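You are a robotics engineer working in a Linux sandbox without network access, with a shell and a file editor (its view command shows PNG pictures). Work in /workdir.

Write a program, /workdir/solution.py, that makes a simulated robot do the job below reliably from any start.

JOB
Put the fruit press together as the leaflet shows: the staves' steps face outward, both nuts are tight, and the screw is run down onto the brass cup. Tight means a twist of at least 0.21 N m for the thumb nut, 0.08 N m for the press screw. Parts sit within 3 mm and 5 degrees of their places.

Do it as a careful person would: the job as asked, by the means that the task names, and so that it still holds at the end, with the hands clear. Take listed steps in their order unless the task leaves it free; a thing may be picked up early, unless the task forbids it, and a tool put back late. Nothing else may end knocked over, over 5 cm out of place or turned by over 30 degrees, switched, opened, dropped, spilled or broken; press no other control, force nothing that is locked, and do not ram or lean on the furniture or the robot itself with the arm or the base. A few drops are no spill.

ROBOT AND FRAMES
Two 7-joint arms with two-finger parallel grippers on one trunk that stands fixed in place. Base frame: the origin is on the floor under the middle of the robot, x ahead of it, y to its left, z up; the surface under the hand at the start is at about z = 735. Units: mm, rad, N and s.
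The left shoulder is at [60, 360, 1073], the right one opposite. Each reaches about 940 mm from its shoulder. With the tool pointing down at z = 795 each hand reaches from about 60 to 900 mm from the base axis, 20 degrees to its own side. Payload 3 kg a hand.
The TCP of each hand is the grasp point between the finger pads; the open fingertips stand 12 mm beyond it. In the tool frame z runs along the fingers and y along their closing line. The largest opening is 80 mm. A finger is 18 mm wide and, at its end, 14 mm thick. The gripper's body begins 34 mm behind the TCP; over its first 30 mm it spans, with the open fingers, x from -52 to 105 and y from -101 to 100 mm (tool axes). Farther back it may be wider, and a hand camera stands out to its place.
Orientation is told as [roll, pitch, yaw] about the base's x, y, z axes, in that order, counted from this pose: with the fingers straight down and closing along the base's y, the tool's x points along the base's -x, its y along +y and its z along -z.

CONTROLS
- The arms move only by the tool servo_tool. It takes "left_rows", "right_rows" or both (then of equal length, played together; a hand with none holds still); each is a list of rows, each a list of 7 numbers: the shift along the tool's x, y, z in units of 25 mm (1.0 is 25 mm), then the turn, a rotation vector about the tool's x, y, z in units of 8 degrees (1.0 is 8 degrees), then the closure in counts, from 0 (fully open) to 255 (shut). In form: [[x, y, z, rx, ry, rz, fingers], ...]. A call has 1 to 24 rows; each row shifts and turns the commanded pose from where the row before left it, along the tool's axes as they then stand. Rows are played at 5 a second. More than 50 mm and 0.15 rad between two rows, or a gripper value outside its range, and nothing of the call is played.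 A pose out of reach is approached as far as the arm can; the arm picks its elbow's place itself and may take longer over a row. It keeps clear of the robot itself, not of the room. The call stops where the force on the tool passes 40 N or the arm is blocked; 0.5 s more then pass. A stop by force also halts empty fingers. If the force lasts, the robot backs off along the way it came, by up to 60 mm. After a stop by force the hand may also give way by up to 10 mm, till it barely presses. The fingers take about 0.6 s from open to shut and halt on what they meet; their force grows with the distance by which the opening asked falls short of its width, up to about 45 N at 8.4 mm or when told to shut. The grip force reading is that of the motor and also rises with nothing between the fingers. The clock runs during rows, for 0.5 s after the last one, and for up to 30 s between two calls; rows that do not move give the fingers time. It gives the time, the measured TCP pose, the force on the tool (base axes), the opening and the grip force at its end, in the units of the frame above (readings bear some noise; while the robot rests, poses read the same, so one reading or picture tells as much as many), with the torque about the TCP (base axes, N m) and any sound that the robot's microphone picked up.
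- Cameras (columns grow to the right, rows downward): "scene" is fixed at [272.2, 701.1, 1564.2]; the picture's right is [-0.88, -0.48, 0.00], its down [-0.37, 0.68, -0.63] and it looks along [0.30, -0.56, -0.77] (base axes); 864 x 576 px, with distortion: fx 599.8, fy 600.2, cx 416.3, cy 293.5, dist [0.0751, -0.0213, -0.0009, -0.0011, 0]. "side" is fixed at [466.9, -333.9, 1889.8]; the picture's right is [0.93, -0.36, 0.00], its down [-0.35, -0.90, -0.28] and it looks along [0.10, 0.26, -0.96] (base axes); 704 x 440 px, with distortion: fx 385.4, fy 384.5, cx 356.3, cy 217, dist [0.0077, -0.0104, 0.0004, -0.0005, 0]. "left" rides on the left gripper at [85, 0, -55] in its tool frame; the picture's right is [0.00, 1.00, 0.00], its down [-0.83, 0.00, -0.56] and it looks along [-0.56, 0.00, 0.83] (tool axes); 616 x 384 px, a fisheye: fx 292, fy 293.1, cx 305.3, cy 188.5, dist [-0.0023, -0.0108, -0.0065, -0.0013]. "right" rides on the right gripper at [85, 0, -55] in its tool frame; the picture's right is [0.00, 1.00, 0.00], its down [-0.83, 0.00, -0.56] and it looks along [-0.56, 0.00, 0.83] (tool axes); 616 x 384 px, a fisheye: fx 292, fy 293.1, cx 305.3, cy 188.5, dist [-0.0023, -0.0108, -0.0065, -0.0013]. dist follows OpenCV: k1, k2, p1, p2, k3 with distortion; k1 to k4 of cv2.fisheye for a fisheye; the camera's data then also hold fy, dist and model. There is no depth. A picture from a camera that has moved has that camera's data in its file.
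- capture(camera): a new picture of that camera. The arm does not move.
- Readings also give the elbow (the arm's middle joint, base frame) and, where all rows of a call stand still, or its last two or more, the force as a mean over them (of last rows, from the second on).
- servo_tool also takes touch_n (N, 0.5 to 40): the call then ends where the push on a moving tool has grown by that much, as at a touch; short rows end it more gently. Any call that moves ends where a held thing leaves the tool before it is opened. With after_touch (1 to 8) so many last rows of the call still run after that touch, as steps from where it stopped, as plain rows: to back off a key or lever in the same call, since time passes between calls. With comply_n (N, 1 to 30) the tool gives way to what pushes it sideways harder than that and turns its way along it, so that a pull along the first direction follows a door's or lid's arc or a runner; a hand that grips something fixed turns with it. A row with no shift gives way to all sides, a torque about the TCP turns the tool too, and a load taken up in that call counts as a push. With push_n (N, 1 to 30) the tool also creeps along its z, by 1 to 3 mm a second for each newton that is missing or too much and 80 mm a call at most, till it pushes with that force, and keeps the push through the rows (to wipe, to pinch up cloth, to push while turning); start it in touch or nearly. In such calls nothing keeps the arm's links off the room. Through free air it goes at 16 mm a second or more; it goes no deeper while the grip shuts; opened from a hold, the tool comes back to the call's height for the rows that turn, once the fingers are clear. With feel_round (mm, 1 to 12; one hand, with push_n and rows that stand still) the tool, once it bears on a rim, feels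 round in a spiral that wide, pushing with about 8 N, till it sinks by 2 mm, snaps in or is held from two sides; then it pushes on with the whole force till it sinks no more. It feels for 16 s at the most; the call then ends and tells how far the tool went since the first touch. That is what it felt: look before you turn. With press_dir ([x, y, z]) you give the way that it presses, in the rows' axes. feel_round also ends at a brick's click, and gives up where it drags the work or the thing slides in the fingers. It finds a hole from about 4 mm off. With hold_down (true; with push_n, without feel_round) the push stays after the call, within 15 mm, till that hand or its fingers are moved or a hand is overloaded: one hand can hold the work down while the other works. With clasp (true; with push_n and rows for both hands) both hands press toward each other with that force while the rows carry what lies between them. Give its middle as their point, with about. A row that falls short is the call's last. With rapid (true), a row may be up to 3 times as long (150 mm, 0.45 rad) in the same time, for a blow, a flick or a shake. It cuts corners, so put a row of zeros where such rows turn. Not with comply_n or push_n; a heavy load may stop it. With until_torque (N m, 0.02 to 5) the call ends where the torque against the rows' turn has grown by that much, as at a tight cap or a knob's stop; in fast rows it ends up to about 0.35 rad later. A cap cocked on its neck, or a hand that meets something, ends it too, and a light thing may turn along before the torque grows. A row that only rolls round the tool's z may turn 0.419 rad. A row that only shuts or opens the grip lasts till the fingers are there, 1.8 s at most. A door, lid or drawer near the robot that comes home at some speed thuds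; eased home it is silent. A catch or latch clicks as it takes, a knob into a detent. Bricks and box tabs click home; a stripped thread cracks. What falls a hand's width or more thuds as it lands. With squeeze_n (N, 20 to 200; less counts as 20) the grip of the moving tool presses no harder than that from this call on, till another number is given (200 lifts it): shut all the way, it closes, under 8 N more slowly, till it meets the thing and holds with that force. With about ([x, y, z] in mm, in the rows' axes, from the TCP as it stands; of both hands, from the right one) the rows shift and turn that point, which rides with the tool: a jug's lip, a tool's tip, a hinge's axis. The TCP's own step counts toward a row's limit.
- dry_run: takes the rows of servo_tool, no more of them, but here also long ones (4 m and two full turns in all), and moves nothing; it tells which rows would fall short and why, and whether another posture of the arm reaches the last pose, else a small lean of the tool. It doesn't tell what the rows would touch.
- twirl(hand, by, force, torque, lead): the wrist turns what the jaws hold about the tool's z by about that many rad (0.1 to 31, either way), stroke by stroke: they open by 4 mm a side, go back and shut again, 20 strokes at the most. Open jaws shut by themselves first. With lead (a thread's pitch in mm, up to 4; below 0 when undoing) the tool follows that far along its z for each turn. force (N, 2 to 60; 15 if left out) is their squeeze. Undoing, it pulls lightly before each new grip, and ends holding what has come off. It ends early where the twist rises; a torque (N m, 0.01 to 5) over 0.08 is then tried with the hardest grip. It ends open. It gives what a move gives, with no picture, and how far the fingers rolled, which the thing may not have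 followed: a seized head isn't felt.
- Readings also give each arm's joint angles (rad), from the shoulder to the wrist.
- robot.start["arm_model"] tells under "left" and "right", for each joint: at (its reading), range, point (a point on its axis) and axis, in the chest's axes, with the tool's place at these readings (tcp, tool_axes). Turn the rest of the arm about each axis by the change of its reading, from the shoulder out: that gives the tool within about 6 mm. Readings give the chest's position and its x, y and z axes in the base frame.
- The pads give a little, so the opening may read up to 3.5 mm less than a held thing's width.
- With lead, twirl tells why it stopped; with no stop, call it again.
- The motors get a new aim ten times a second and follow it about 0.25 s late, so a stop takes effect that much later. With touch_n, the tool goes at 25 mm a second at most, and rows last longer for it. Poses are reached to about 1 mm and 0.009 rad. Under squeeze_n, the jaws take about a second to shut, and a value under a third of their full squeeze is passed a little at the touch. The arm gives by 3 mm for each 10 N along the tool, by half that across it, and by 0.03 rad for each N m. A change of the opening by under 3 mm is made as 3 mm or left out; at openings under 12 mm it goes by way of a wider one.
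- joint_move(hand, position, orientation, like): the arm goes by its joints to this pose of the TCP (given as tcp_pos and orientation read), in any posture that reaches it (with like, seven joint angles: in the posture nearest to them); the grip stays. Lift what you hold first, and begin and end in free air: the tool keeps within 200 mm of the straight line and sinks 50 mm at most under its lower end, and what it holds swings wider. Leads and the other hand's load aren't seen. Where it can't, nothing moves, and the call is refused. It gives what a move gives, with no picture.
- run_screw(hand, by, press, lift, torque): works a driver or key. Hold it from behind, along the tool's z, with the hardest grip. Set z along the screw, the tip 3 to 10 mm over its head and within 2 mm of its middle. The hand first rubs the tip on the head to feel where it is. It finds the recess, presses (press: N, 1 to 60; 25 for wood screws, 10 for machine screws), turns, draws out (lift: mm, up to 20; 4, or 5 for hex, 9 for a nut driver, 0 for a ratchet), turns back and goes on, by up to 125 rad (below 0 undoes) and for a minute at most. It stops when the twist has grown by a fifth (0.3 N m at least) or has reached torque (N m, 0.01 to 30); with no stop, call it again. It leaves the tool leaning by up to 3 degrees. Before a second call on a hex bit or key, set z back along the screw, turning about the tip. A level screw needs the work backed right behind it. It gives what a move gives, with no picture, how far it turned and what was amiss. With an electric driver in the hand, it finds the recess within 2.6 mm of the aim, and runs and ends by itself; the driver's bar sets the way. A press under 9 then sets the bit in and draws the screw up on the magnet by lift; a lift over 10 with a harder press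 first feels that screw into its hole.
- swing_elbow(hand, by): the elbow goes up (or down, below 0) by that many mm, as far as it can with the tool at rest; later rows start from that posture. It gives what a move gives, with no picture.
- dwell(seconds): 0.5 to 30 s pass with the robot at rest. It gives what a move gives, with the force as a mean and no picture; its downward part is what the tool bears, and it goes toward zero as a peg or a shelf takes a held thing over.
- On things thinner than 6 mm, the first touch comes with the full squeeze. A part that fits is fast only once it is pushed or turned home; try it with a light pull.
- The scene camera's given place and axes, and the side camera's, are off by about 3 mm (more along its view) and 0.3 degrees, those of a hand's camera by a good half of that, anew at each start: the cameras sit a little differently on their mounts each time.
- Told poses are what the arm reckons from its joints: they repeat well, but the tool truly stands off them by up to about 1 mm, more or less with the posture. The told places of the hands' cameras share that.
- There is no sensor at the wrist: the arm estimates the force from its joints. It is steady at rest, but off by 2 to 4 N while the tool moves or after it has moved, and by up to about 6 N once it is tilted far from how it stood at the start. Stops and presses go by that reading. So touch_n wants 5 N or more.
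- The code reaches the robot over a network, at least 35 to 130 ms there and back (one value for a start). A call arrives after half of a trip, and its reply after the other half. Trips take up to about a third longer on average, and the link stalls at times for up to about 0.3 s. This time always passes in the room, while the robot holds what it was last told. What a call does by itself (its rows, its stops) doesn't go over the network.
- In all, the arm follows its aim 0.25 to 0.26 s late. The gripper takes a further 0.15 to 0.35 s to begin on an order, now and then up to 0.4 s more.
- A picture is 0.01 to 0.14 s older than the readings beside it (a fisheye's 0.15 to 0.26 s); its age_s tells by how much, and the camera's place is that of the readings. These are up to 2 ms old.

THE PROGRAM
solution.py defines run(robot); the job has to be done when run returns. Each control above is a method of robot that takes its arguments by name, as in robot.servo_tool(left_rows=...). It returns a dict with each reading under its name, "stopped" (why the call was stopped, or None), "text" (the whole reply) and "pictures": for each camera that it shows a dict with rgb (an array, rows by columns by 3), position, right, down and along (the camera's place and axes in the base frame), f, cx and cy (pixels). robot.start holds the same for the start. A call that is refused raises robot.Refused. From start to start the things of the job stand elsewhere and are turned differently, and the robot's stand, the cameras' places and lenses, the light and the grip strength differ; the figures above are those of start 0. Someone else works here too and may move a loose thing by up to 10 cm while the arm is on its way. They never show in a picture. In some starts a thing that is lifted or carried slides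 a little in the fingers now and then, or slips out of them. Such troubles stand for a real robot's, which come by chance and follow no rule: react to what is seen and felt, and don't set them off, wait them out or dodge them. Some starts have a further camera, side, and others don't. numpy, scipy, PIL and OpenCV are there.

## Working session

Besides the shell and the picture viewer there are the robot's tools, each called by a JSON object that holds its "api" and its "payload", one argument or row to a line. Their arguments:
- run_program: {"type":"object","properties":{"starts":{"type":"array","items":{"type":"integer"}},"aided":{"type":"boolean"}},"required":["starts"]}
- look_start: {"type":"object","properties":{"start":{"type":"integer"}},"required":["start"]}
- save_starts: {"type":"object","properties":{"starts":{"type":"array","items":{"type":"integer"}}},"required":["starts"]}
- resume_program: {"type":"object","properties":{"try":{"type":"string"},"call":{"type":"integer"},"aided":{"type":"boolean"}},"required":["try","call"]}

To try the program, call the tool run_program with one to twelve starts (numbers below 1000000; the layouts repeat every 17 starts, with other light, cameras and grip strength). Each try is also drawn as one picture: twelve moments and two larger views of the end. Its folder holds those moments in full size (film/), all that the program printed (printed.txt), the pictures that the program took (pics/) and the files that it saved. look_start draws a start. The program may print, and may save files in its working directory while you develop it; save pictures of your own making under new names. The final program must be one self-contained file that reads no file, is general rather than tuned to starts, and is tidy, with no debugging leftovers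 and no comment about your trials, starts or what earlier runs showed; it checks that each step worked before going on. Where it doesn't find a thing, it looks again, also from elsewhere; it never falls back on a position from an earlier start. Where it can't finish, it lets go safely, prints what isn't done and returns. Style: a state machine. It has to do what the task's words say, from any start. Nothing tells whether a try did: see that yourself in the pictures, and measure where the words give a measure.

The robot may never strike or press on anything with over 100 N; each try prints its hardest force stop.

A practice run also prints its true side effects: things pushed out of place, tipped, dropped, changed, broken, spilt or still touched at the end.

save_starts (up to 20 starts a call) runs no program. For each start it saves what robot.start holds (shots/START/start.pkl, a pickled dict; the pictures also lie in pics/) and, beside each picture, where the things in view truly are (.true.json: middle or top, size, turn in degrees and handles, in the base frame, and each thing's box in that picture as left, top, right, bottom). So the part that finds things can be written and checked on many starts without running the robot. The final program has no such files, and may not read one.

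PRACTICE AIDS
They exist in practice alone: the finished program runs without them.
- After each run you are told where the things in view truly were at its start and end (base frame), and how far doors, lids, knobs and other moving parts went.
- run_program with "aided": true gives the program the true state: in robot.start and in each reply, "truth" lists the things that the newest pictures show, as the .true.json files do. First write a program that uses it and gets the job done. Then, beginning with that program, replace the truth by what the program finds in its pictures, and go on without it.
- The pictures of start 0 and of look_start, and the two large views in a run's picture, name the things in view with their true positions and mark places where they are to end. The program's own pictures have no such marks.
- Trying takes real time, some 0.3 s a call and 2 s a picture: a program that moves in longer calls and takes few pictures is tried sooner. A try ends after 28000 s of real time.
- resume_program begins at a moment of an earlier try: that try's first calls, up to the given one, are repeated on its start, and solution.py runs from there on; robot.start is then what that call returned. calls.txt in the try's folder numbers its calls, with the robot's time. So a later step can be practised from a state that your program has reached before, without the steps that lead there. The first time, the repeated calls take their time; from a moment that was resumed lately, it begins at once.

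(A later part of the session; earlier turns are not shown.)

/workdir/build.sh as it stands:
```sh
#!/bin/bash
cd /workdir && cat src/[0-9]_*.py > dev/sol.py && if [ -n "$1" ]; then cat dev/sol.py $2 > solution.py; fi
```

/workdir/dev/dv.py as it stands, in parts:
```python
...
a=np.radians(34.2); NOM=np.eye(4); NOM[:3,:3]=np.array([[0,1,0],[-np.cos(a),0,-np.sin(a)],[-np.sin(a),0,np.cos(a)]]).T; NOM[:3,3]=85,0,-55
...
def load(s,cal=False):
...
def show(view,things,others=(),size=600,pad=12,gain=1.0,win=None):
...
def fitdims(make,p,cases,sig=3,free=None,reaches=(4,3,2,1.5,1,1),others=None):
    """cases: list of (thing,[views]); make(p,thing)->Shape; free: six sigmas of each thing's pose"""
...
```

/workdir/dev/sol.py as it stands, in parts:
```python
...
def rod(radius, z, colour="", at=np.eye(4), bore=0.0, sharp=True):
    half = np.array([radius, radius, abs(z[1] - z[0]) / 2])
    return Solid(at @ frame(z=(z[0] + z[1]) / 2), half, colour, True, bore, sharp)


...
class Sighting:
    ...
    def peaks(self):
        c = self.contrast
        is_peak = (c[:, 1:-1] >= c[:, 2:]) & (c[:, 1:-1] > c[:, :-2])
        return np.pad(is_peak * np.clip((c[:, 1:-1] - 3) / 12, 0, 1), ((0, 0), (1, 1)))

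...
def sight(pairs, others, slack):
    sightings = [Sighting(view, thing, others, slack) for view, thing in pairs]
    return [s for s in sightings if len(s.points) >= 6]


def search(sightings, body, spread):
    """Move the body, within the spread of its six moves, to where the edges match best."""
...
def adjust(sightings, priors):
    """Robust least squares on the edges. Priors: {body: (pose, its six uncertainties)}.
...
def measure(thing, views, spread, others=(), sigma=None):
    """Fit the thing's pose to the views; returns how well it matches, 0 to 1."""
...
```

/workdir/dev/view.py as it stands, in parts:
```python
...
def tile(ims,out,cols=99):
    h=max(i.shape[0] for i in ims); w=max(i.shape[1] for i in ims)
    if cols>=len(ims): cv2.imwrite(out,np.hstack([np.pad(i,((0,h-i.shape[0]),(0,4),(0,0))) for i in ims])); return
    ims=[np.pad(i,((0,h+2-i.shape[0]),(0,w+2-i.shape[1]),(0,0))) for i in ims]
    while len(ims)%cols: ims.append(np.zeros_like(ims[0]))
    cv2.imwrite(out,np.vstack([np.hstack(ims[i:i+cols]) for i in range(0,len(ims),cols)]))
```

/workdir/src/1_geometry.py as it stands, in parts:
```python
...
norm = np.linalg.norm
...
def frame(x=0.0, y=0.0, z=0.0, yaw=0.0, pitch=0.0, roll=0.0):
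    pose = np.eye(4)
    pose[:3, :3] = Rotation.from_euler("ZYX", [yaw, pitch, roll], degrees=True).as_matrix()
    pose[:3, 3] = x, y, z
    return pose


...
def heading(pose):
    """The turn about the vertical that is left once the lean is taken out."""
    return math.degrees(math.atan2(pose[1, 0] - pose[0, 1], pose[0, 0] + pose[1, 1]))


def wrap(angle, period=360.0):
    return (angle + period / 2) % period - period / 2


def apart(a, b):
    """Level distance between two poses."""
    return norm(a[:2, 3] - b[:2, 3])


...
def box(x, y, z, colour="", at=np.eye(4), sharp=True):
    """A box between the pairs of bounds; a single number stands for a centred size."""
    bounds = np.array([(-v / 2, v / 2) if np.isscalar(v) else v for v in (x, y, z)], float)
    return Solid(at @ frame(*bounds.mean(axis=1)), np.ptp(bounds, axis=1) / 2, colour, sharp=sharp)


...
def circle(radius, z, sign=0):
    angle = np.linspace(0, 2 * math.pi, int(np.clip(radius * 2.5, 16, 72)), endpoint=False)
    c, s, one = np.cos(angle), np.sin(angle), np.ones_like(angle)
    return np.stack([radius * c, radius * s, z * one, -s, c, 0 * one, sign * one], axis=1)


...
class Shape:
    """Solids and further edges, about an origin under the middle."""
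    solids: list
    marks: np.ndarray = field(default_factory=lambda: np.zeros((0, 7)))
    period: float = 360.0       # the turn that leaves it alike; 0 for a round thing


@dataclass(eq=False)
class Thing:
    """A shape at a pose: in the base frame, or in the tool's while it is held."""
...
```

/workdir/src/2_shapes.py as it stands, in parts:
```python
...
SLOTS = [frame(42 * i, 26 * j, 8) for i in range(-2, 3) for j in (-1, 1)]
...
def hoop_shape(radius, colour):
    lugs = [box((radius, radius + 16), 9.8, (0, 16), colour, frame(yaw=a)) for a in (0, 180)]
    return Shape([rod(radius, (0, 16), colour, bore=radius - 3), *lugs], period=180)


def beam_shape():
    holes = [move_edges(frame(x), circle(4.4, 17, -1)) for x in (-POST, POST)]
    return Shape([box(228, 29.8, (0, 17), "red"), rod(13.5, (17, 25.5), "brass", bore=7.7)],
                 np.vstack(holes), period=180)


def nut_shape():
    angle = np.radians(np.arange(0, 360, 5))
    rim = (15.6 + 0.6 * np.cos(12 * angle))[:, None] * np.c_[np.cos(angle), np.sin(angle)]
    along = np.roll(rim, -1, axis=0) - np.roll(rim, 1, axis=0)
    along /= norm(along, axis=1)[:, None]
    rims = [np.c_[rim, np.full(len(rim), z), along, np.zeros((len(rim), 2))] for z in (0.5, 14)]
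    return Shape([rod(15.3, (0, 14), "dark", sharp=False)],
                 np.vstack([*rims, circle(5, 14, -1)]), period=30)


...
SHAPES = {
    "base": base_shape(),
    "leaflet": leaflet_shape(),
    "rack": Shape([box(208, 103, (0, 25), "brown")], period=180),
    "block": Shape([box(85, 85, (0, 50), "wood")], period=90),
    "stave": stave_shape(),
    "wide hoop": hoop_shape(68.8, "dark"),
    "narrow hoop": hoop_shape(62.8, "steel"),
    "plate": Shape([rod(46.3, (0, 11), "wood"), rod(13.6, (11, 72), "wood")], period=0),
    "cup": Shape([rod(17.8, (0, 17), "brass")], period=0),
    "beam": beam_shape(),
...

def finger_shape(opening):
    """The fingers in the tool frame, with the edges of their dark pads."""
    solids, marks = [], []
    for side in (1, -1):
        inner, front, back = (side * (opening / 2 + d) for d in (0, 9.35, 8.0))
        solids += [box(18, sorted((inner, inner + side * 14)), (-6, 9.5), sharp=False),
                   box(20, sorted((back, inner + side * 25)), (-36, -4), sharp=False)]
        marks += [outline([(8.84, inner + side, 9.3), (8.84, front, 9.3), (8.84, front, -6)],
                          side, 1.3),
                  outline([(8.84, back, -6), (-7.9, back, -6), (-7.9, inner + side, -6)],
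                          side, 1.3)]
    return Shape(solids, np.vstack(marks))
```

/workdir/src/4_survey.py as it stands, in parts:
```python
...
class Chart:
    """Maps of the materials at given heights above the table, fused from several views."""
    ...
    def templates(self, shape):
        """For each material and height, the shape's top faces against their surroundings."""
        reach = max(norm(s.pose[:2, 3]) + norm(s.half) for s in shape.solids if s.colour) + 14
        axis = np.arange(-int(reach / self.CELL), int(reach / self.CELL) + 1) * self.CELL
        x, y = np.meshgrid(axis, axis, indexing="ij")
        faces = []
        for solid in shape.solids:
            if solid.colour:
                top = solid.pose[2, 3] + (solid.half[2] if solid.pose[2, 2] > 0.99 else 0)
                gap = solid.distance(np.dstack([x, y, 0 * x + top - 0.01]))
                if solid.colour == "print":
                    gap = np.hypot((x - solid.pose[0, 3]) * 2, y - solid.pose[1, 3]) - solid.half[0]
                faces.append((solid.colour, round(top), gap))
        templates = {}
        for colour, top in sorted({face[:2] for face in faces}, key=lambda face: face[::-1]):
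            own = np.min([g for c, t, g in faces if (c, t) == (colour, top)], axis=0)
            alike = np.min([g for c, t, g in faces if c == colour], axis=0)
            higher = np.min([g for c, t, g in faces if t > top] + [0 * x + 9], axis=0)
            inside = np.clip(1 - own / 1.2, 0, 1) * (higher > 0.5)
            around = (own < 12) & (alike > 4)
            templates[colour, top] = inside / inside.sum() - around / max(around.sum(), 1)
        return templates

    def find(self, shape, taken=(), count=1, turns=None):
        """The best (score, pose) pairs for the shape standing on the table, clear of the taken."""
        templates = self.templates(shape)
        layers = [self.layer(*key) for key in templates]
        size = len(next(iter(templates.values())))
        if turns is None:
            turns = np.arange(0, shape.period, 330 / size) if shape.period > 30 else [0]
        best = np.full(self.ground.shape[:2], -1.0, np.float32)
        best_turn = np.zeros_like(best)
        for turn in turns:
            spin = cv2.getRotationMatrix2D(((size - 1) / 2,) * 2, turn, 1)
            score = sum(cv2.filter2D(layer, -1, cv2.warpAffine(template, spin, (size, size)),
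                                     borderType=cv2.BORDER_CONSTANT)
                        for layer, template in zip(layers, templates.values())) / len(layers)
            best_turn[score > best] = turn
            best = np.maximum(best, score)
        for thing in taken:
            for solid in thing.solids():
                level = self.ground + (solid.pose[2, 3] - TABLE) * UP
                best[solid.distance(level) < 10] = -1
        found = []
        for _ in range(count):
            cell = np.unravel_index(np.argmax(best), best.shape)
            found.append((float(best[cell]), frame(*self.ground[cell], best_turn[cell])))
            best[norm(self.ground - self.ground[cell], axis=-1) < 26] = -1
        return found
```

```bash
cd /workdir && python3 - <<'E'
s=open('src/4_survey.py').read()
s=s.replace('''            templates[colour, top] = inside / inside.sum() - around / max(around.sum(), 1)
        return templates
''','''            templates[colour, top] = inside / inside.sum() - around / max(around.sum(), 1)
        if shape.alone:
            gap = np.min([g for _, _, g in faces], axis=0)
            around = (gap > 6) & (gap < 14)
            templates["table", 0] = 0.5 * around / around.sum()
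        return templates
''')
s=s.replace('''    def find(self, shape''','''    def peaks(self, shape''')
s=s.replace('''            best[norm(self.ground - self.ground[cell], axis=-1) < 26] = -1
        return found
''','''            best[norm(self.ground - self.ground[cell], axis=-1) < 26] = -1
        return found

    def find(self, name, taken, count=1, shape=None, turns=None):
        """Up to so many things of that name whose colours and edges the views bear out."""
        shape = shape or SHAPES[name]
        rated = []
        for score, pose in self.peaks(shape, taken, count + 2, turns):
            if score > 0.15 and (len(rated) < count or score > 0.7 * rated[count - 1][1]):
                thing = Thing(name, shape, pose)
                match = measure(thing, self.views, (6, 6, 0, 0, 0, min(shape.period, 6)), taken)
                rated.append((score * match, score, thing))
        rated.sort(key=lambda entry: -entry[0])
        self.log=[(round(r[1]*100),round(r[0]/r[1]*100)) for r in rated]
        return [thing for rating, _, thing in rated[:count] if rating > 0.08]
''')
open('src/4_survey.py','w').write(s)
s=open('src/1_geometry.py').read()
s=s.replace('''0 for a round thing
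''','''0 for a round thing
    alone: bool = False         # whether bare table is to be seen all round it
''')
open('src/1_geometry.py','w').write(s)
s=open('src/2_shapes.py').read()
s=s.replace('*lugs], period=180)','*lugs], period=180, alone=True)').replace('np.vstack(holes), period=180)','np.vstack(holes), period=180, alone=True)').replace('circle(5, 14, -1)]), period=30)','circle(5, 14, -1)]), period=30, alone=True)').replace('"wood")], period=0)','"wood")], period=0,\n                   alone=True)').replace('"brass")], period=0)','"brass")], period=0, alone=True)')
s=s.replace('''

def finger_shape''','''FULL_RACK = Shape(SHAPES["rack"].solids + [box(13.8, 25.8, (17, 82), "wood", slot) for slot in SLOTS]
                  + [box(13.8, 25.8, (82, 100), "wood", slot, sharp=False) for slot in SLOTS],
                  period=180)


def finger_shape''')
open('src/2_shapes.py','w').write(s)
E
./build.sh; cd dev; cat > d1.py <<'E'
from dv import *
import sys
out={}
for s in range(17+int(sys.argv[1]),34,2):
    V,M,T=load(s); V=V[:8]; t0=time.time()
    for h in M: search(sight([(v,v.fingers) for v in V if v.h==h],[],8),M[h],[6,6,7,0,0,0]); adjust(sight([(v,v.fingers) for v in V if v.h==h],[],2),{M[h]:(NOM,[2,2,2.5,.15,.15,.15])})
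    ch=Chart(V); N={t.name:t for t in T}; W=[]; txt=[]
    for n in ['base','leaflet','rack','screw','beam','wide hoop','narrow hoop','plate','cup','nut']:
        k=2 if n=='nut' else 1
        f=ch.find(n,W,k,FULL_RACK if n=='rack' else None,np.arange(-60,61,2) if n=='leaflet' else None); W+=f; e=''
        if len(f)<k: e='MISSING'
        elif n in N and apart(f[0].pose,N[n].pose)>3: e=' e%.0f'%apart(f[0].pose,N[n].pose)
        if n=='screw':
            b=Thing('block',SHAPES['block'],f[0].pose.copy()); e='%.2f %.0f'%(measure(b,V,[3,3,0,0,0,10],W),heading(b.pose)-heading(f[0].pose)); W.append(b)
        if n=='rack':
            r=f[0]; r.shape=SHAPES['rack']; st=[Thing('stave',SHAPES['stave'],r.pose@sl) for sl in SLOTS]; W+=st; d=[];er=[]
            for t in st:
                c=[Thing('stave',t.shape,t.pose@frame(yaw=a)) for a in(0,180)]; q=[measure(x,V,[1.5,1.5,0,0,0,0],[w for w in W if w is not t]) for x in c]; t.pose=c[np.argmax(q)].pose
                tt=min((x for x in T if x.name=='stave'),key=lambda x:apart(x.pose,t.pose)); er.append(apart(tt.pose,t.pose)); d.append(abs(q[0]-q[1])*(1 if abs(wrap(heading(t.pose)-heading(tt.pose)))<90 else -1))
            e=' st %.1f %.2f %.2f'%(max(er),min(d),np.mean(d))
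        txt.append(n[:3]+str(ch.log).replace(' ','').replace('),(',' ')[2:-2]+' '+e)
    print(s,'|'.join(txt),'%.0fs'%(time.time()-t0)); out[s]=[(t.name,t.pose) for t in W]
pickle.dump(out,open('found%s.pkl'%sys.argv[1],'wb'))
E
export OMP_NUM_THREADS=1 OPENBLAS_NUM_THREADS=1; python3 d1.py 0 > a0.txt & python3 d1.py 1 > a1.txt; wait; cat a0.txt a1.txt | sort
```

```text
17 bas61,88 44,15 44,11 |lea42,44 32,29 |rac27,56 23,44 21,45  st 1.4 0.13 0.17|scr52,55 0.72 0|bea49,76 |wid32,65 26,9 26,7 |nar37,62 26,11 |pla61,73 |cup47,82 |nut45,59 48,55  49s
18 bas53,86 37,17 |lea36,46 30,34 |rac28,60 23,47 20,46  st 1.0 0.13 0.16|scr49,62 0.75 0|bea42,77 |wid35,68 26,7 26,6 |nar37,63 |pla62,79 |cup35,77 25,11 26,10 |nut46,63 45,59  49s
19 bas50,85 38,16 38,13 |lea40,37 30,28 |rac28,59 23,46 21,48  st 1.4 0.12 0.17|scr49,52 0.72 0|bea35,75 |wid33,67 26,8 26,4 |nar35,65 26,13 26,11 |pla66,70 |cup33,80 25,12 25,10 |nut42,53 41,53  49s
20 bas58,86 42,16 43,14 |lea39,44 31,23 |rac29,55 21,44 21,40  st 1.7 0.11 0.15|scr53,52 0.75 0|bea52,76 |wid35,67 26,9 26,7 |nar41,59 |pla62,69 |cup48,77 |nut43,58 46,51  51s
21 bas55,78 39,14 41,13 |lea39,40 |rac30,51 22,40 22,37  st 2.0 0.10 0.13|scr51,52 0.70 0|bea43,68 |wid35,68 28,13 27,9 |nar38,66 27,10 |pla63,64 |cup43,73 |nut45,56 46,54  47s
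22 bas54,84 38,14 |lea32,41 27,27 |rac25,53 21,41 19,14  st 1.7 0.10 0.15|scr40,57 0.77 0|bea47,77 |wid36,69 26,6 26,6 |nar43,60 |pla61,73 |cup44,83 |nut44,60 46,50  44s
23 bas57,68 42,16 41,14 |lea36,55 31,32 |rac25,50 19,40 19,37  st 2.1 0.04 0.09|scr50,50 0.57 -0|bea45,59 |wid33,63 25,10 25,8 |nar41,62 |pla66,61 |cup42,64 |nut43,52 41,48  52s
24 bas43,82 31,14 31,11 |lea41,42 29,29 |rac33,63  st 1.6 0.11 0.18|scr50,52 0.77 -0|bea39,75 |wid32,73 26,4 26,3 |nar36,63 25,12 26,11 |pla64,72 |cup34,78 25,7 25,5 |nut42,53 42,53  49s
25 bas52,77 |lea36,30 31,20 |rac27,51 23,39 21,38  st 1.8 0.10 0.14|scr49,56 0.73 -0|bea43,72 |wid35,66 26,5 26,5 |nar44,55 |pla64,67 |cup33,79 25,11 25,0 |nut44,54 44,52  49s
26 bas54,83 39,14 |lea39,43 35,35 |rac23,45 19,35 16,5  st 2.5 -0.07 0.07|scr55,58 0.74 -0|bea42,75 30,11 |wid33,63 27,7 27,6 |nar41,61 |pla57,70 |cup53,80 |nut50,59 48,60  46s
27 bas54,89 38,16 39,16 |lea37,55 29,26 |rac25,60 19,43  st 1.6 0.14 0.18|scr52,59 0.78 -0|bea43,79 |wid34,73 24,2 24,2 |nar38,65 |pla60,79 |cup39,83 |nut47,60 45,60  51s
28 bas59,58 |lea31,38 35,33 |rac32,47 24,34  st 1.9 0.07 0.10|scr52,47 0.50 -0|bea53,57 |wid35,61 27,6 27,5 |nar44,53 |pla60,54 |cup44,56 |nut48,53 48,53  49s
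29 bas59,71 44,15 |lea37,50 31,31 |rac27,60 22,44 21,47  st 1.5 0.10 0.14|scr55,52 0.61 0|bea34,70 29,12 |wid36,71 26,15 25,13 |nar37,65 |pla64,66 |cup43,75 |nut46,54 46,53  57s
30 bas58,82 42,15 42,13 |lea37,45 32,38 |rac28,59 21,44 20,43  st 1.9 0.10 0.16|scr51,61 0.71 -0|bea45,70 |wid38,64 26,12 |nar39,68 |pla66,72 |cup49,72 |nut45,56 44,52  53s
31 bas62,80 45,14 44,13 |lea40,43 |rac29,54 23,39 22,41  st 1.7 0.11 0.13|scr56,55 0.66 0|bea49,71 |wid37,64 27,9 27,8 |nar39,60 |pla64,63 |cup50,79 |nut47,51 44,51  56s
32 bas50,87 35,14 |lea37,53 |rac27,58  st 1.2 0.13 0.17|scr51,53 0.69 -0|bea42,73 31,14 |wid33,69 26,10 26,8 |nar44,62 |pla46,61 |cup46,80 |nut46,57 44,54  52s
33 bas61,87 44,13 44,11 |lea41,37 32,26 |rac27,52 22,39 19,41  st 1.4 0.07 0.14|scr52,57 0.67 0|bea52,73 |wid33,64 26,5 26,5 |nar44,61 |pla60,71 |cup49,82 |nut45,50 39,56  52s
```

```bash
cd /workdir/dev && cat > c6.py <<'E'
from dv import *
cal=pickle.load(open('cal.pkl','rb')); cs=[]
for s in range(17,34,2):
    V,M,T=load(s,True)
    for h in M: cs.append((Thing('base',None,cal[s]['b'+h]),[v for v in V[8:] if v.h==h]))
mk=SHAPES['base'].marks
def base(p,t):
    R,r,h,z0,pr,ps,tr,pt,px,sw,sl,sz=p
    so=[rod(R,(z0,h),bore=r),rod(R-1,(25,45),sharp=False),rod(70,(45,63),sharp=False),box(sw,(-sl,-116),(40,sz),sharp=False)]
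    for x in(-px,px): so+=[rod(pr,(45,ps),at=frame(x)),rod(tr,(ps,pt),at=frame(x))]
    return Shape(so,mk)
p=fitdims(base,[117.5,113.5,58,40,7.5,172,3.9,204,98,36,138,55],cs,reaches=(4,3,3,2,1.5,1,1))
print([round(measure(t,vs,[1,1,1,0,0,1]),2) for t,vs in cs[:6]])
tile([show(vs[k],[t],size=640,pad=5) for (t,vs),k in zip(cs[:3],(0,1,4))],'../out/a.png',3)
E
python3 c6.py
```

```text
dims [117.68 113.73  60.88  60.87   7.19 172.27   3.9  203.87  98.02  36.03 138.1   55.04] sd [0.01 0.02 0.04 0.04 0.01 0.04 0.01 0.04 0.01 3.   3.   3.  ] match 0.74
[0.75, 0.75, 0.72, 0.71, 0.7, 0.8]
```

```bash
cd /workdir; ls; ls src dev; cat build.sh; cat src/1_geometry.py
```

```text
build.sh
dev
out
pics
runs
shots
solution.py
src
start0
dev:
a0.txt
a1.txt
c1.py
c2.py
c3.py
c4.py
c5.py
c6.py
cal.pkl
cal0.pkl
cam.py
d1.py
data.py
dv.py
f1.py
f2.py
f3.py
f4.py
f5.py
fit.py
found.pkl
found0.pkl
found1.pkl
k1.py
l1.py
leaf.py
list.py
m0r.npy
mont.py
mot.py
o1.py
sol.py
t.py
view.py

src:
1_geometry.py
2_shapes.py
3_vision.py
4_survey.py
#!/bin/bash
cd /workdir && cat src/[0-9]_*.py > dev/sol.py && if [ -n "$1" ]; then cat dev/sol.py $2 > solution.py; fi
"""Put the fruit press together.

The hand cameras survey the table and are calibrated on the press base. A state
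machine then fetches the parts in the leaflet's order, measures each one before
the grasp and again in the fingers, sets it in its place by touch and checks
it. Last it tightens the nuts and runs the screw down onto the cup.

Lengths are in mm, angles in degrees, poses are 4 x 4 matrices.
"""
import itertools
import math
from dataclasses import dataclass, field

import cv2
import numpy as np
from scipy.optimize import linear_sum_assignment
from scipy.spatial.transform import Rotation

TABLE = 735.0
UP = np.array([0.0, 0.0, 1.0])
FINGERS_DOWN = np.diag([-1.0, 1.0, -1.0, 1.0])
inv = np.linalg.inv
norm = np.linalg.norm


# ---------------------------------------------------------------- geometry

def frame(x=0.0, y=0.0, z=0.0, yaw=0.0, pitch=0.0, roll=0.0):
    pose = np.eye(4)
    pose[:3, :3] = Rotation.from_euler("ZYX", [yaw, pitch, roll], degrees=True).as_matrix()
    pose[:3, 3] = x, y, z
    return pose


def hand_frame(x=0.0, y=0.0, z=0.0, yaw=0.0, tilt=0.0):
    """Tool pose with the fingers down; a positive tilt lifts the camera."""
    return frame(x, y, z, yaw, tilt) @ FINGERS_DOWN


def twist(six):
    """Pose of a shift and a rotation vector."""
    pose = np.eye(4)
    pose[:3, :3] = cv2.Rodrigues(np.radians(np.asarray(six[3:], float)))[0]
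    pose[:3, 3] = six[:3]
    return pose


def untwist(pose):
    return np.r_[pose[:3, 3], np.degrees(Rotation.from_matrix(pose[:3, :3]).as_rotvec())]


def apply(pose, points):
    return points @ pose[:3, :3].T + pose[:3, 3]


def shifted(pose, by):
    pose = pose.copy()
    pose[:3, 3] += by
    return pose


def at_height(pose, z):
    return shifted(pose, (z - pose[2, 3]) * UP)


def heading(pose):
    """The turn about the vertical that is left once the lean is taken out."""
    return math.degrees(math.atan2(pose[1, 0] - pose[0, 1], pose[0, 0] + pose[1, 1]))


def wrap(angle, period=360.0):
    return (angle + period / 2) % period - period / 2


def apart(a, b):
    """Level distance between two poses."""
    return norm(a[:2, 3] - b[:2, 3])


@dataclass
class Solid:
    """A box, or a rod along its own z that may have a bore."""
    pose: np.ndarray
    half: np.ndarray
    colour: str = ""
    round: bool = False
    bore: float = 0.0
    sharp: bool = True      # whether its edges are used for measuring

    def moved(self, pose):
        return Solid(pose @ self.pose, self.half, self.colour, self.round, self.bore, self.sharp)

    def distance(self, points):
        """Signed distance of the points from the surface."""
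        p = np.abs((points - self.pose[:3, 3]) @ self.pose[:3, :3])
        if self.round:
            r = np.hypot(p[..., 0], p[..., 1])
            a = b = np.maximum(r - self.half[0], self.bore - r if self.bore else -np.inf)
            b = np.minimum(b, 0)
        else:
            a, b = p[..., 0] - self.half[0], p[..., 1] - self.half[1]
        c = p[..., 2] - self.half[2]
        outside = np.sqrt(sum(np.maximum(v, 0) ** 2 for v in (a, b, c)))
        return outside + np.minimum(np.maximum(np.maximum(a, b), c), 0)

    def hides(self, points, eye, grow):
        """Whether the solid, grown by so much, lies between each point and the eye."""
        start = (points - self.pose[:3, 3]) @ self.pose[:3, :3]
        ray = (eye - points) @ self.pose[:3, :3]
        length = norm(ray, axis=1)
        ray = ray / length[:, None] + 1e-9
        half = self.half + grow
        a, b = (-half - start) / ray, (half - start) / ray
        enter = np.maximum(np.minimum(a, b).max(axis=1), 0)
        leave = np.minimum(np.maximum(a, b).min(axis=1), length)
        if not self.round:
            return leave - enter > 0.3
        level = (ray[:, :2] ** 2).sum(axis=1)
        nearest = -(start[:, :2] * ray[:, :2]).sum(axis=1) / level
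        miss = ((start[:, :2] + nearest[:, None] * ray[:, :2]) ** 2).sum(axis=1)

        def chord(radius):
            span = np.sqrt(np.maximum(max(radius, 0) ** 2 - miss, 0) / level)
            return np.maximum(np.minimum(leave, nearest + span)
                              - np.maximum(enter, nearest - span), 0)

        return chord(half[0]) - (chord(self.bore - grow) if self.bore else 0) > 0.3

    def edges(self, eye):
        """Samples of the rims, corners and outline, as seen from the eye."""
        x, y, z = self.half
        if self.round:
            rims = [circle(r, h) for r in (x, self.bore) if r for h in (-z, z)]
            ex, ey, _ = apply(inv(self.pose), eye)
            if math.hypot(ex, ey) > x:
                spread = math.acos(x / math.hypot(ex, ey))
                for angle in math.atan2(ey, ex) + np.array([-spread, spread]):
                    foot = x * math.cos(angle), x * math.sin(angle)
                    rims.append(line((*foot, -z), (*foot, z)))
            return move_edges(self.pose, np.vstack(rims))
        corners = list(itertools.product((-x, x), (-y, y), (-z, z)))
        return move_edges(self.pose, np.vstack([
            line(a, b) for a, b in itertools.combinations(corners, 2)
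            if np.count_nonzero(np.subtract(a, b)) == 1]))


def box(x, y, z, colour="", at=np.eye(4), sharp=True):
    """A box between the pairs of bounds; a single number stands for a centred size."""
    bounds = np.array([(-v / 2, v / 2) if np.isscalar(v) else v for v in (x, y, z)], float)
    return Solid(at @ frame(*bounds.mean(axis=1)), np.ptp(bounds, axis=1) / 2, colour, sharp=sharp)


def rod(radius, z, colour="", at=np.eye(4), bore=0.0, sharp=True):
    half = np.array([radius, radius, abs(z[1] - z[0]) / 2])
    return Solid(at @ frame(z=(z[0] + z[1]) / 2), half, colour, True, bore, sharp)


# An edge sample is a point, a direction and a sign: +1 where the picture is
# brighter on the edge's left, -1 on its right, 0 where that is not known.

def line(a, b, sign=0, pitch=2.5):
    a, b = np.array(a, float), np.array(b, float)
    length = norm(b - a)
    count = int(np.clip(length / pitch, 2, 24))
    trim = min(0.3, 1.8 / length)
    along = np.linspace(trim, 1 - trim, count)[:, None]
    return np.hstack([a + along * (b - a), np.tile([*(b - a) / length, sign], (count, 1))])


def outline(corners, sign=0, pitch=2.5):
    return np.vstack([line(a, b, sign, pitch) for a, b in zip(corners, corners[1:])])


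def circle(radius, z, sign=0):
    angle = np.linspace(0, 2 * math.pi, int(np.clip(radius * 2.5, 16, 72)), endpoint=False)
    c, s, one = np.cos(angle), np.sin(angle), np.ones_like(angle)
    return np.stack([radius * c, radius * s, z * one, -s, c, 0 * one, sign * one], axis=1)


def move_edges(pose, edges):
    return np.hstack([apply(pose, edges[:, :3]), edges[:, 3:6] @ pose[:3, :3].T, edges[:, 6:]])


@dataclass
class Shape:
    """Solids and further edges, about an origin under the middle."""
    solids: list
    marks: np.ndarray = field(default_factory=lambda: np.zeros((0, 7)))
    period: float = 360.0       # the turn that leaves it alike; 0 for a round thing
    alone: bool = False         # whether bare table is to be seen all round it


@dataclass(eq=False)
class Thing:
    """A shape at a pose: in the base frame, or in the tool's while it is held."""
    name: str
    shape: Shape
    pose: np.ndarray
    held: bool = False

    def solids(self):
        return [solid.moved(self.pose) for solid in self.shape.solids]
```

```bash
cd /workdir; cat src/2_shapes.py; cat src/3_vision.py
```

```text
# ---------------------------------------------------------------- the things

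POST = 98.0             # from the base's axis, along its x; the spout points along its -y
RING = 56.0             # the pockets' distance from the axis
FLOOR = 63.0            # heights above the table: the basket's floor,
SHOULDER = 172.0        # the posts' shoulders
POST_TOP = 205.0        # and their ends
POCKETS = [frame(yaw=18 + 36 * k) @ frame(x=RING, z=45) for k in range(10)]
SLOTS = [frame(42 * i, 26 * j, 8) for i in range(-2, 3) for j in (-1, 1)]
LEVEL_X = frame(pitch=90)


def base_shape():
    solids = [rod(117.5, (45, 58), "red", bore=113, sharp=False),
              rod(116, (25, 45), "red", sharp=False),
              rod(47, (45, FLOOR), "red", sharp=False),
              box(36, (-138, -116), (38, 55), "red", sharp=False)]
    for x in (-POST, POST):
        solids += [rod(7.5, (45, SHOULDER), at=frame(x), sharp=False),
                   rod(4, (SHOULDER, POST_TOP), at=frame(x), sharp=False)]
    mouth = outline([(7.3 * a, 13.3 * b, FLOOR - 45)
                     for a, b in ((-1, -1), (1, -1), (1, 1), (-1, 1), (-1, -1))], -1, 4)
    return Shape(solids, np.vstack([move_edges(pocket, mouth) for pocket in POCKETS]))


def leaflet_shape():
    board = frame(pitch=30)
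    drawings = [rod(radius, (-0.5, 0), "print", board @ frame(0, y, z) @ LEVEL_X, sharp=False)
                for y, z, radius in ((-125, 52, 31), (26, 50, 27), (151, 215, 20))]
    return Shape([box((0, 5), 420, (8, 307), at=board),
                  box((0, 165), 420, (0, 5), sharp=False),
                  box((50, 130), 280, (0, 85), sharp=False), *drawings])


def stave_shape():
    """The step faces +x; the tongue is chamfered on that side."""
    profile = [(-7, 82), (-7, 100), (-2, 100), (1, 94), (1, 82)]
    marks = [outline([(x, y, z) for x, z in profile]) for y in (-12.9, 12.9)]
    marks += [line((x, -13, z), (x, 13, z)) for x, z in profile[1:]]
    return Shape([box(13.8, 25.8, (0, 82), "wood"),
                  box((-7, 1), 25.8, (82, 94), "wood", sharp=False),
                  box((-7, -2), 25.8, (94, 100), "wood", sharp=False)], np.vstack(marks))


def hoop_shape(radius, colour):
    lugs = [box((radius, radius + 16), 9.8, (0, 16), colour, frame(yaw=a)) for a in (0, 180)]
    return Shape([rod(radius, (0, 16), colour, bore=radius - 3), *lugs], period=180, alone=True)


def beam_shape():
    holes = [move_edges(frame(x), circle(4.4, 17, -1)) for x in (-POST, POST)]
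    return Shape([box(228, 29.8, (0, 17), "red"), rod(13.5, (17, 25.5), "brass", bore=7.7)],
                 np.vstack(holes), period=180, alone=True)


def nut_shape():
    angle = np.radians(np.arange(0, 360, 5))
    rim = (15.6 + 0.6 * np.cos(12 * angle))[:, None] * np.c_[np.cos(angle), np.sin(angle)]
    along = np.roll(rim, -1, axis=0) - np.roll(rim, 1, axis=0)
    along /= norm(along, axis=1)[:, None]
    rims = [np.c_[rim, np.full(len(rim), z), along, np.zeros((len(rim), 2))] for z in (0.5, 14)]
    return Shape([rod(15.3, (0, 14), "dark", sharp=False)],
                 np.vstack([*rims, circle(5, 14, -1)]), period=30, alone=True)


def screw_shape():
    bar = frame(z=107) @ LEVEL_X
    return Shape([rod(5.6, (0, 97)), rod(11.8, (97, 116), "steel"), rod(4.7, (-26, 26), at=bar),
                  rod(7.7, (26, 45), "dark", bar), rod(7.7, (-45, -26), "dark", bar)], period=180)


SHAPES = {
    "base": base_shape(),
    "leaflet": leaflet_shape(),
    "rack": Shape([box(208, 103, (0, 25), "brown")], period=180),
    "block": Shape([box(85, 85, (0, 50), "wood")], period=90),
    "stave": stave_shape(),
    "wide hoop": hoop_shape(68.8, "dark"),
    "narrow hoop": hoop_shape(62.8, "steel"),
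    "plate": Shape([rod(46.3, (0, 11), "wood"), rod(13.6, (11, 72), "wood")], period=0,
                   alone=True),
    "cup": Shape([rod(17.8, (0, 17), "brass")], period=0, alone=True),
    "beam": beam_shape(),
    "nut": nut_shape(),
    "screw": screw_shape(),
}
FULL_RACK = Shape(SHAPES["rack"].solids + [box(13.8, 25.8, (17, 82), "wood", slot) for slot in SLOTS]
                  + [box(13.8, 25.8, (82, 100), "wood", slot, sharp=False) for slot in SLOTS],
                  period=180)


def finger_shape(opening):
    """The fingers in the tool frame, with the edges of their dark pads."""
    solids, marks = [], []
    for side in (1, -1):
        inner, front, back = (side * (opening / 2 + d) for d in (0, 9.35, 8.0))
        solids += [box(18, sorted((inner, inner + side * 14)), (-6, 9.5), sharp=False),
                   box(20, sorted((back, inner + side * 25)), (-36, -4), sharp=False)]
        marks += [outline([(8.84, inner + side, 9.3), (8.84, front, 9.3), (8.84, front, -6)],
                          side, 1.3),
                  outline([(8.84, back, -6), (-7.9, back, -6), (-7.9, inner + side, -6)],
                          side, 1.3)]
    return Shape(solids, np.vstack(marks))


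# ---------------------------------------------------------------- pictures

@dataclass(eq=False)
class Mount:
    """Where a hand's camera sits in the tool frame."""
    pose: np.ndarray


class View:
    """A picture of a hand's camera, with the tool's pose and opening."""

    def __init__(self, picture, pose, mount, opening):
        self.pose, self.mount = pose, mount
        self.fingers = Thing("fingers", finger_shape(opening), np.eye(4), held=True)
        self.focal = np.array([picture["f"], picture.get("fy", picture["f"])])
        self.centre = np.array([picture["cx"], picture["cy"]]) - 0.5
        self.lens = np.r_[np.asarray(picture["dist"], float)[3::-1], 1]
        self.image = cv2.GaussianBlur(picture["rgb"].astype(np.float32), (0, 0), 0.6)

    def to_camera(self, thing=None):
        """The pose that takes a thing's points, or the base frame's, to the camera's axes."""
        if thing is None:
            return inv(self.pose @ self.mount.pose)
        return (inv(self.mount.pose) if thing.held else self.to_camera()) @ thing.pose

    def project(self, points):
        radius = np.hypot(points[..., 0], points[..., 1]) + 1e-9
        angle = np.arctan2(radius, points[..., 2])
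        scale = angle * np.polyval(self.lens, np.minimum(angle, 1.2) ** 2) / radius
        return points[..., :2] * scale[..., None] * self.focal + self.centre

    def shows(self, pixels):
        """Whether the pixels lie in the lens's circle and above the gripper's body."""
        across, down = np.moveaxis((pixels - self.centre) / self.focal, -1, 0)
        return ((np.hypot(across, down) < 1.0) & (pixels[..., 1] > 3)
                & (down < 0.63 - 0.2 * across ** 2))

    def sample(self, pixels, image=None):
        return cv2.remap(self.image if image is None else image, pixels.astype(np.float32),
                         None, cv2.INTER_LINEAR, borderMode=cv2.BORDER_REPLICATE)


class Sighting:
    """The edges of a thing that one view should show, and the contrast across each."""
    STEP = 0.25

    def __init__(self, view, thing, others, slack):
        self.view, self.thing = view, thing
        to_camera = view.to_camera(thing)
        eye = inv(to_camera)[:3, 3]
        edges = np.vstack([thing.shape.marks] + [
            solid.edges(eye) for solid in thing.shape.solids if solid.sharp])
        edges = move_edges(to_camera, edges)
        edges = edges[view.shows(view.project(edges[:, :3]))]
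        for other in [] if thing is view.fingers else {thing, view.fingers, *others}:
            pose = view.to_camera(other)
            for solid in other.shape.solids:
                grow = -0.15 if other is thing else 1.0
                edges = edges[~solid.moved(pose).hides(edges[:, :3], np.zeros(3), grow)]
        pixels = view.project(edges[:, :3])
        along = view.project(edges[:, :3] + edges[:, 3:6]) - pixels
        per_mm = norm(along, axis=1)
        scale = view.focal[0] / norm(edges[:, :3], axis=1)
        keep = per_mm > 0.3 * scale
        self.points = apply(inv(to_camera), edges[keep, :3])
        self.pixels, along = pixels[keep], along[keep] / per_mm[keep, None]
        self.normals = along[:, ::-1] * [1, -1]
        if not keep.any():
            return
        self.middle = int((slack * scale.max() + 4) / self.STEP)
        offsets = np.arange(-self.middle - 3, self.middle + 4) * self.STEP
        across = self.pixels[:, None] + self.normals[:, None] * offsets[:, None]
        profile = sum(view.sample(across + k * along[:, None]) for k in (-1, 0, 1)) / 3
        slope = profile[:, 6:] - profile[:, :-6]
        sign = edges[keep, 6:]
        self.contrast = np.where(sign, np.maximum(sign * slope[..., 0], 0),
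                                 norm(slope, axis=2) / math.sqrt(3))

    def offsets(self):
        """How far each edge has moved across itself since the sighting was made, in pixels."""
        pixels = self.view.project(apply(self.view.to_camera(self.thing), self.points))
        return ((pixels - self.pixels) * self.normals).sum(axis=1)

    def slopes(self, body, axes):
        """Change of the offsets with each of the body's six moves that is named."""
        pose, before = body.pose, self.offsets()
        columns = []
        for step in np.eye(6)[axes] * 0.05:
            body.pose = pose @ twist(step)
            columns.append((self.offsets() - before) / 0.05)
        body.pose = pose
        return np.array(columns).T

    def peaks(self):
        c = self.contrast
        is_peak = (c[:, 1:-1] >= c[:, 2:]) & (c[:, 1:-1] > c[:, :-2])
        return np.pad(is_peak * np.clip((c[:, 1:-1] - 3) / 12, 0, 1), ((0, 0), (1, 1)))

    def rating(self, blur):
        """For each edge and offset, how near a clear edge of the picture is."""
        span = np.arange(-int(2 * blur / self.STEP), int(2 * blur / self.STEP) + 1)
        peaks = np.pad(self.peaks(), ((0, 0), (len(span) // 2,) * 2))
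        width = self.contrast.shape[1]
        return np.max([peaks[:, i:i + width] * math.exp(-(k * self.STEP / blur) ** 2)
                       for i, k in enumerate(span)], axis=0)

    def matches(self, reach):
        """Offset and strength of the picture's best edge near each of the model's."""
        grid = (np.arange(self.contrast.shape[1]) - self.middle) * self.STEP
        near = np.exp(-((grid - self.offsets()[:, None]) / reach) ** 2)
        peaks = self.peaks()
        best = np.argmax(peaks * near * self.contrast ** 0.3, axis=1)
        best = np.clip(best, 1, len(grid) - 2)
        rows = np.arange(len(best))
        a, b, c = (self.contrast[rows, best + k] for k in (-1, 0, 1))
        fine = np.clip(0.5 * (a - c) / np.minimum(a - 2 * b + c, -1e-6), -1, 1)
        return grid[best] + fine * self.STEP, peaks[rows, best] * (near[rows, best] > 0.1)


def sight(pairs, others, slack):
    sightings = [Sighting(view, thing, others, slack) for view, thing in pairs]
    return [s for s in sightings if len(s.points) >= 6]


def search(sightings, body, spread):
    """Move the body, within the spread of its six moves, to where the edges match best."""
    spread = np.asarray(spread, float)
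    axes = spread > 0
    slopes = [s.slopes(body, axes) for s in sightings]
    random = np.random.default_rng(0)
    best = np.zeros((1, axes.sum()))
    for share, blur, count in ((1, 2.5, 2500), (0.25, 1.6, 1200), (0.08, 1.0, 600)):
        tries = best[random.integers(len(best), size=count)]
        tries = np.vstack([best, tries + random.uniform(-share, share, tries.shape)])
        score = -0.02 * sum(len(s.points) for s in sightings) * (tries ** 2).mean(axis=1)
        for s, slope in zip(sightings, slopes):
            rating = s.rating(blur)
            index = np.rint((tries * spread[axes]) @ slope.T / s.STEP).astype(int) + s.middle
            index = np.clip(index, 0, rating.shape[1] - 1)
            score += rating[np.arange(len(rating)), index].sum(axis=1)
        best = tries[np.argsort(-score)[:12]]
    move = np.zeros(6)
    move[axes] = best[0] * spread[axes]
    body.pose = body.pose @ twist(move)


def adjust(sightings, priors):
    """Robust least squares on the edges. Priors: {body: (pose, its six uncertainties)}.

    Returns the share of the edges that the pictures show where they should be.
    """
    axes = {body: np.asarray(sigma) > 0 for body, (_, sigma) in priors.items()}
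    ends = np.cumsum([a.sum() for a in axes.values()])
    columns = {body: slice(end - axes[body].sum(), end) for body, end in zip(axes, ends)}
    stiffness = np.concatenate([np.asarray(sigma, float)[axes[body]] ** -2
                                for body, (_, sigma) in priors.items()])
    blocks = []
    for s in sightings:
        blocks.append(np.zeros((len(s.points), ends[-1])))
        for body in {s.thing, s.view, s.view.mount} & set(priors):
            blocks[-1][:, columns[body]] = s.slopes(body, axes[body])
    jacobian = np.vstack(blocks)
    for reach in (2.5, 1.8, 1.3, 1.0, 1.0):
        found, strength = np.hstack([s.matches(reach) for s in sightings])
        error = np.concatenate([s.offsets() for s in sightings]) - found
        drift = np.concatenate([untwist(inv(pose) @ body.pose)[axes[body]]
                                for body, (pose, _) in priors.items()])
        step = np.zeros(ends[-1])
        for _ in range(4):
            weight = strength / (1 + ((error + jacobian @ step) / (0.4 * reach)) ** 2) / 0.7 ** 2
            step = -np.linalg.solve((jacobian.T * weight) @ jacobian + np.diag(stiffness),
                                    jacobian.T @ (weight * error) + stiffness * drift)
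        for body in priors:
            move = np.zeros(6)
            move[axes[body]] = step[columns[body]]
            body.pose = body.pose @ twist(move)
    return float(np.mean(strength * np.exp(-(error + jacobian @ step) ** 2)))


def measure(thing, views, spread, others=(), sigma=None):
    """Fit the thing's pose to the views; returns how well it matches, 0 to 1."""
    spread = np.asarray(spread, float)
    pairs = [(view, thing) for view in views]
    prior = thing.pose, spread if sigma is None else sigma
    size = max(norm(s.pose[:3, 3]) + norm(s.half) for s in thing.shape.solids)
    sightings = sight(pairs, others, norm(spread[:3]) + math.radians(spread[3:].max()) * size)
    if sightings:
        search(sightings, thing, spread)
        sightings = sight(pairs, others, 2)
    return adjust(sightings, {thing: prior}) if sightings else 0.0
```

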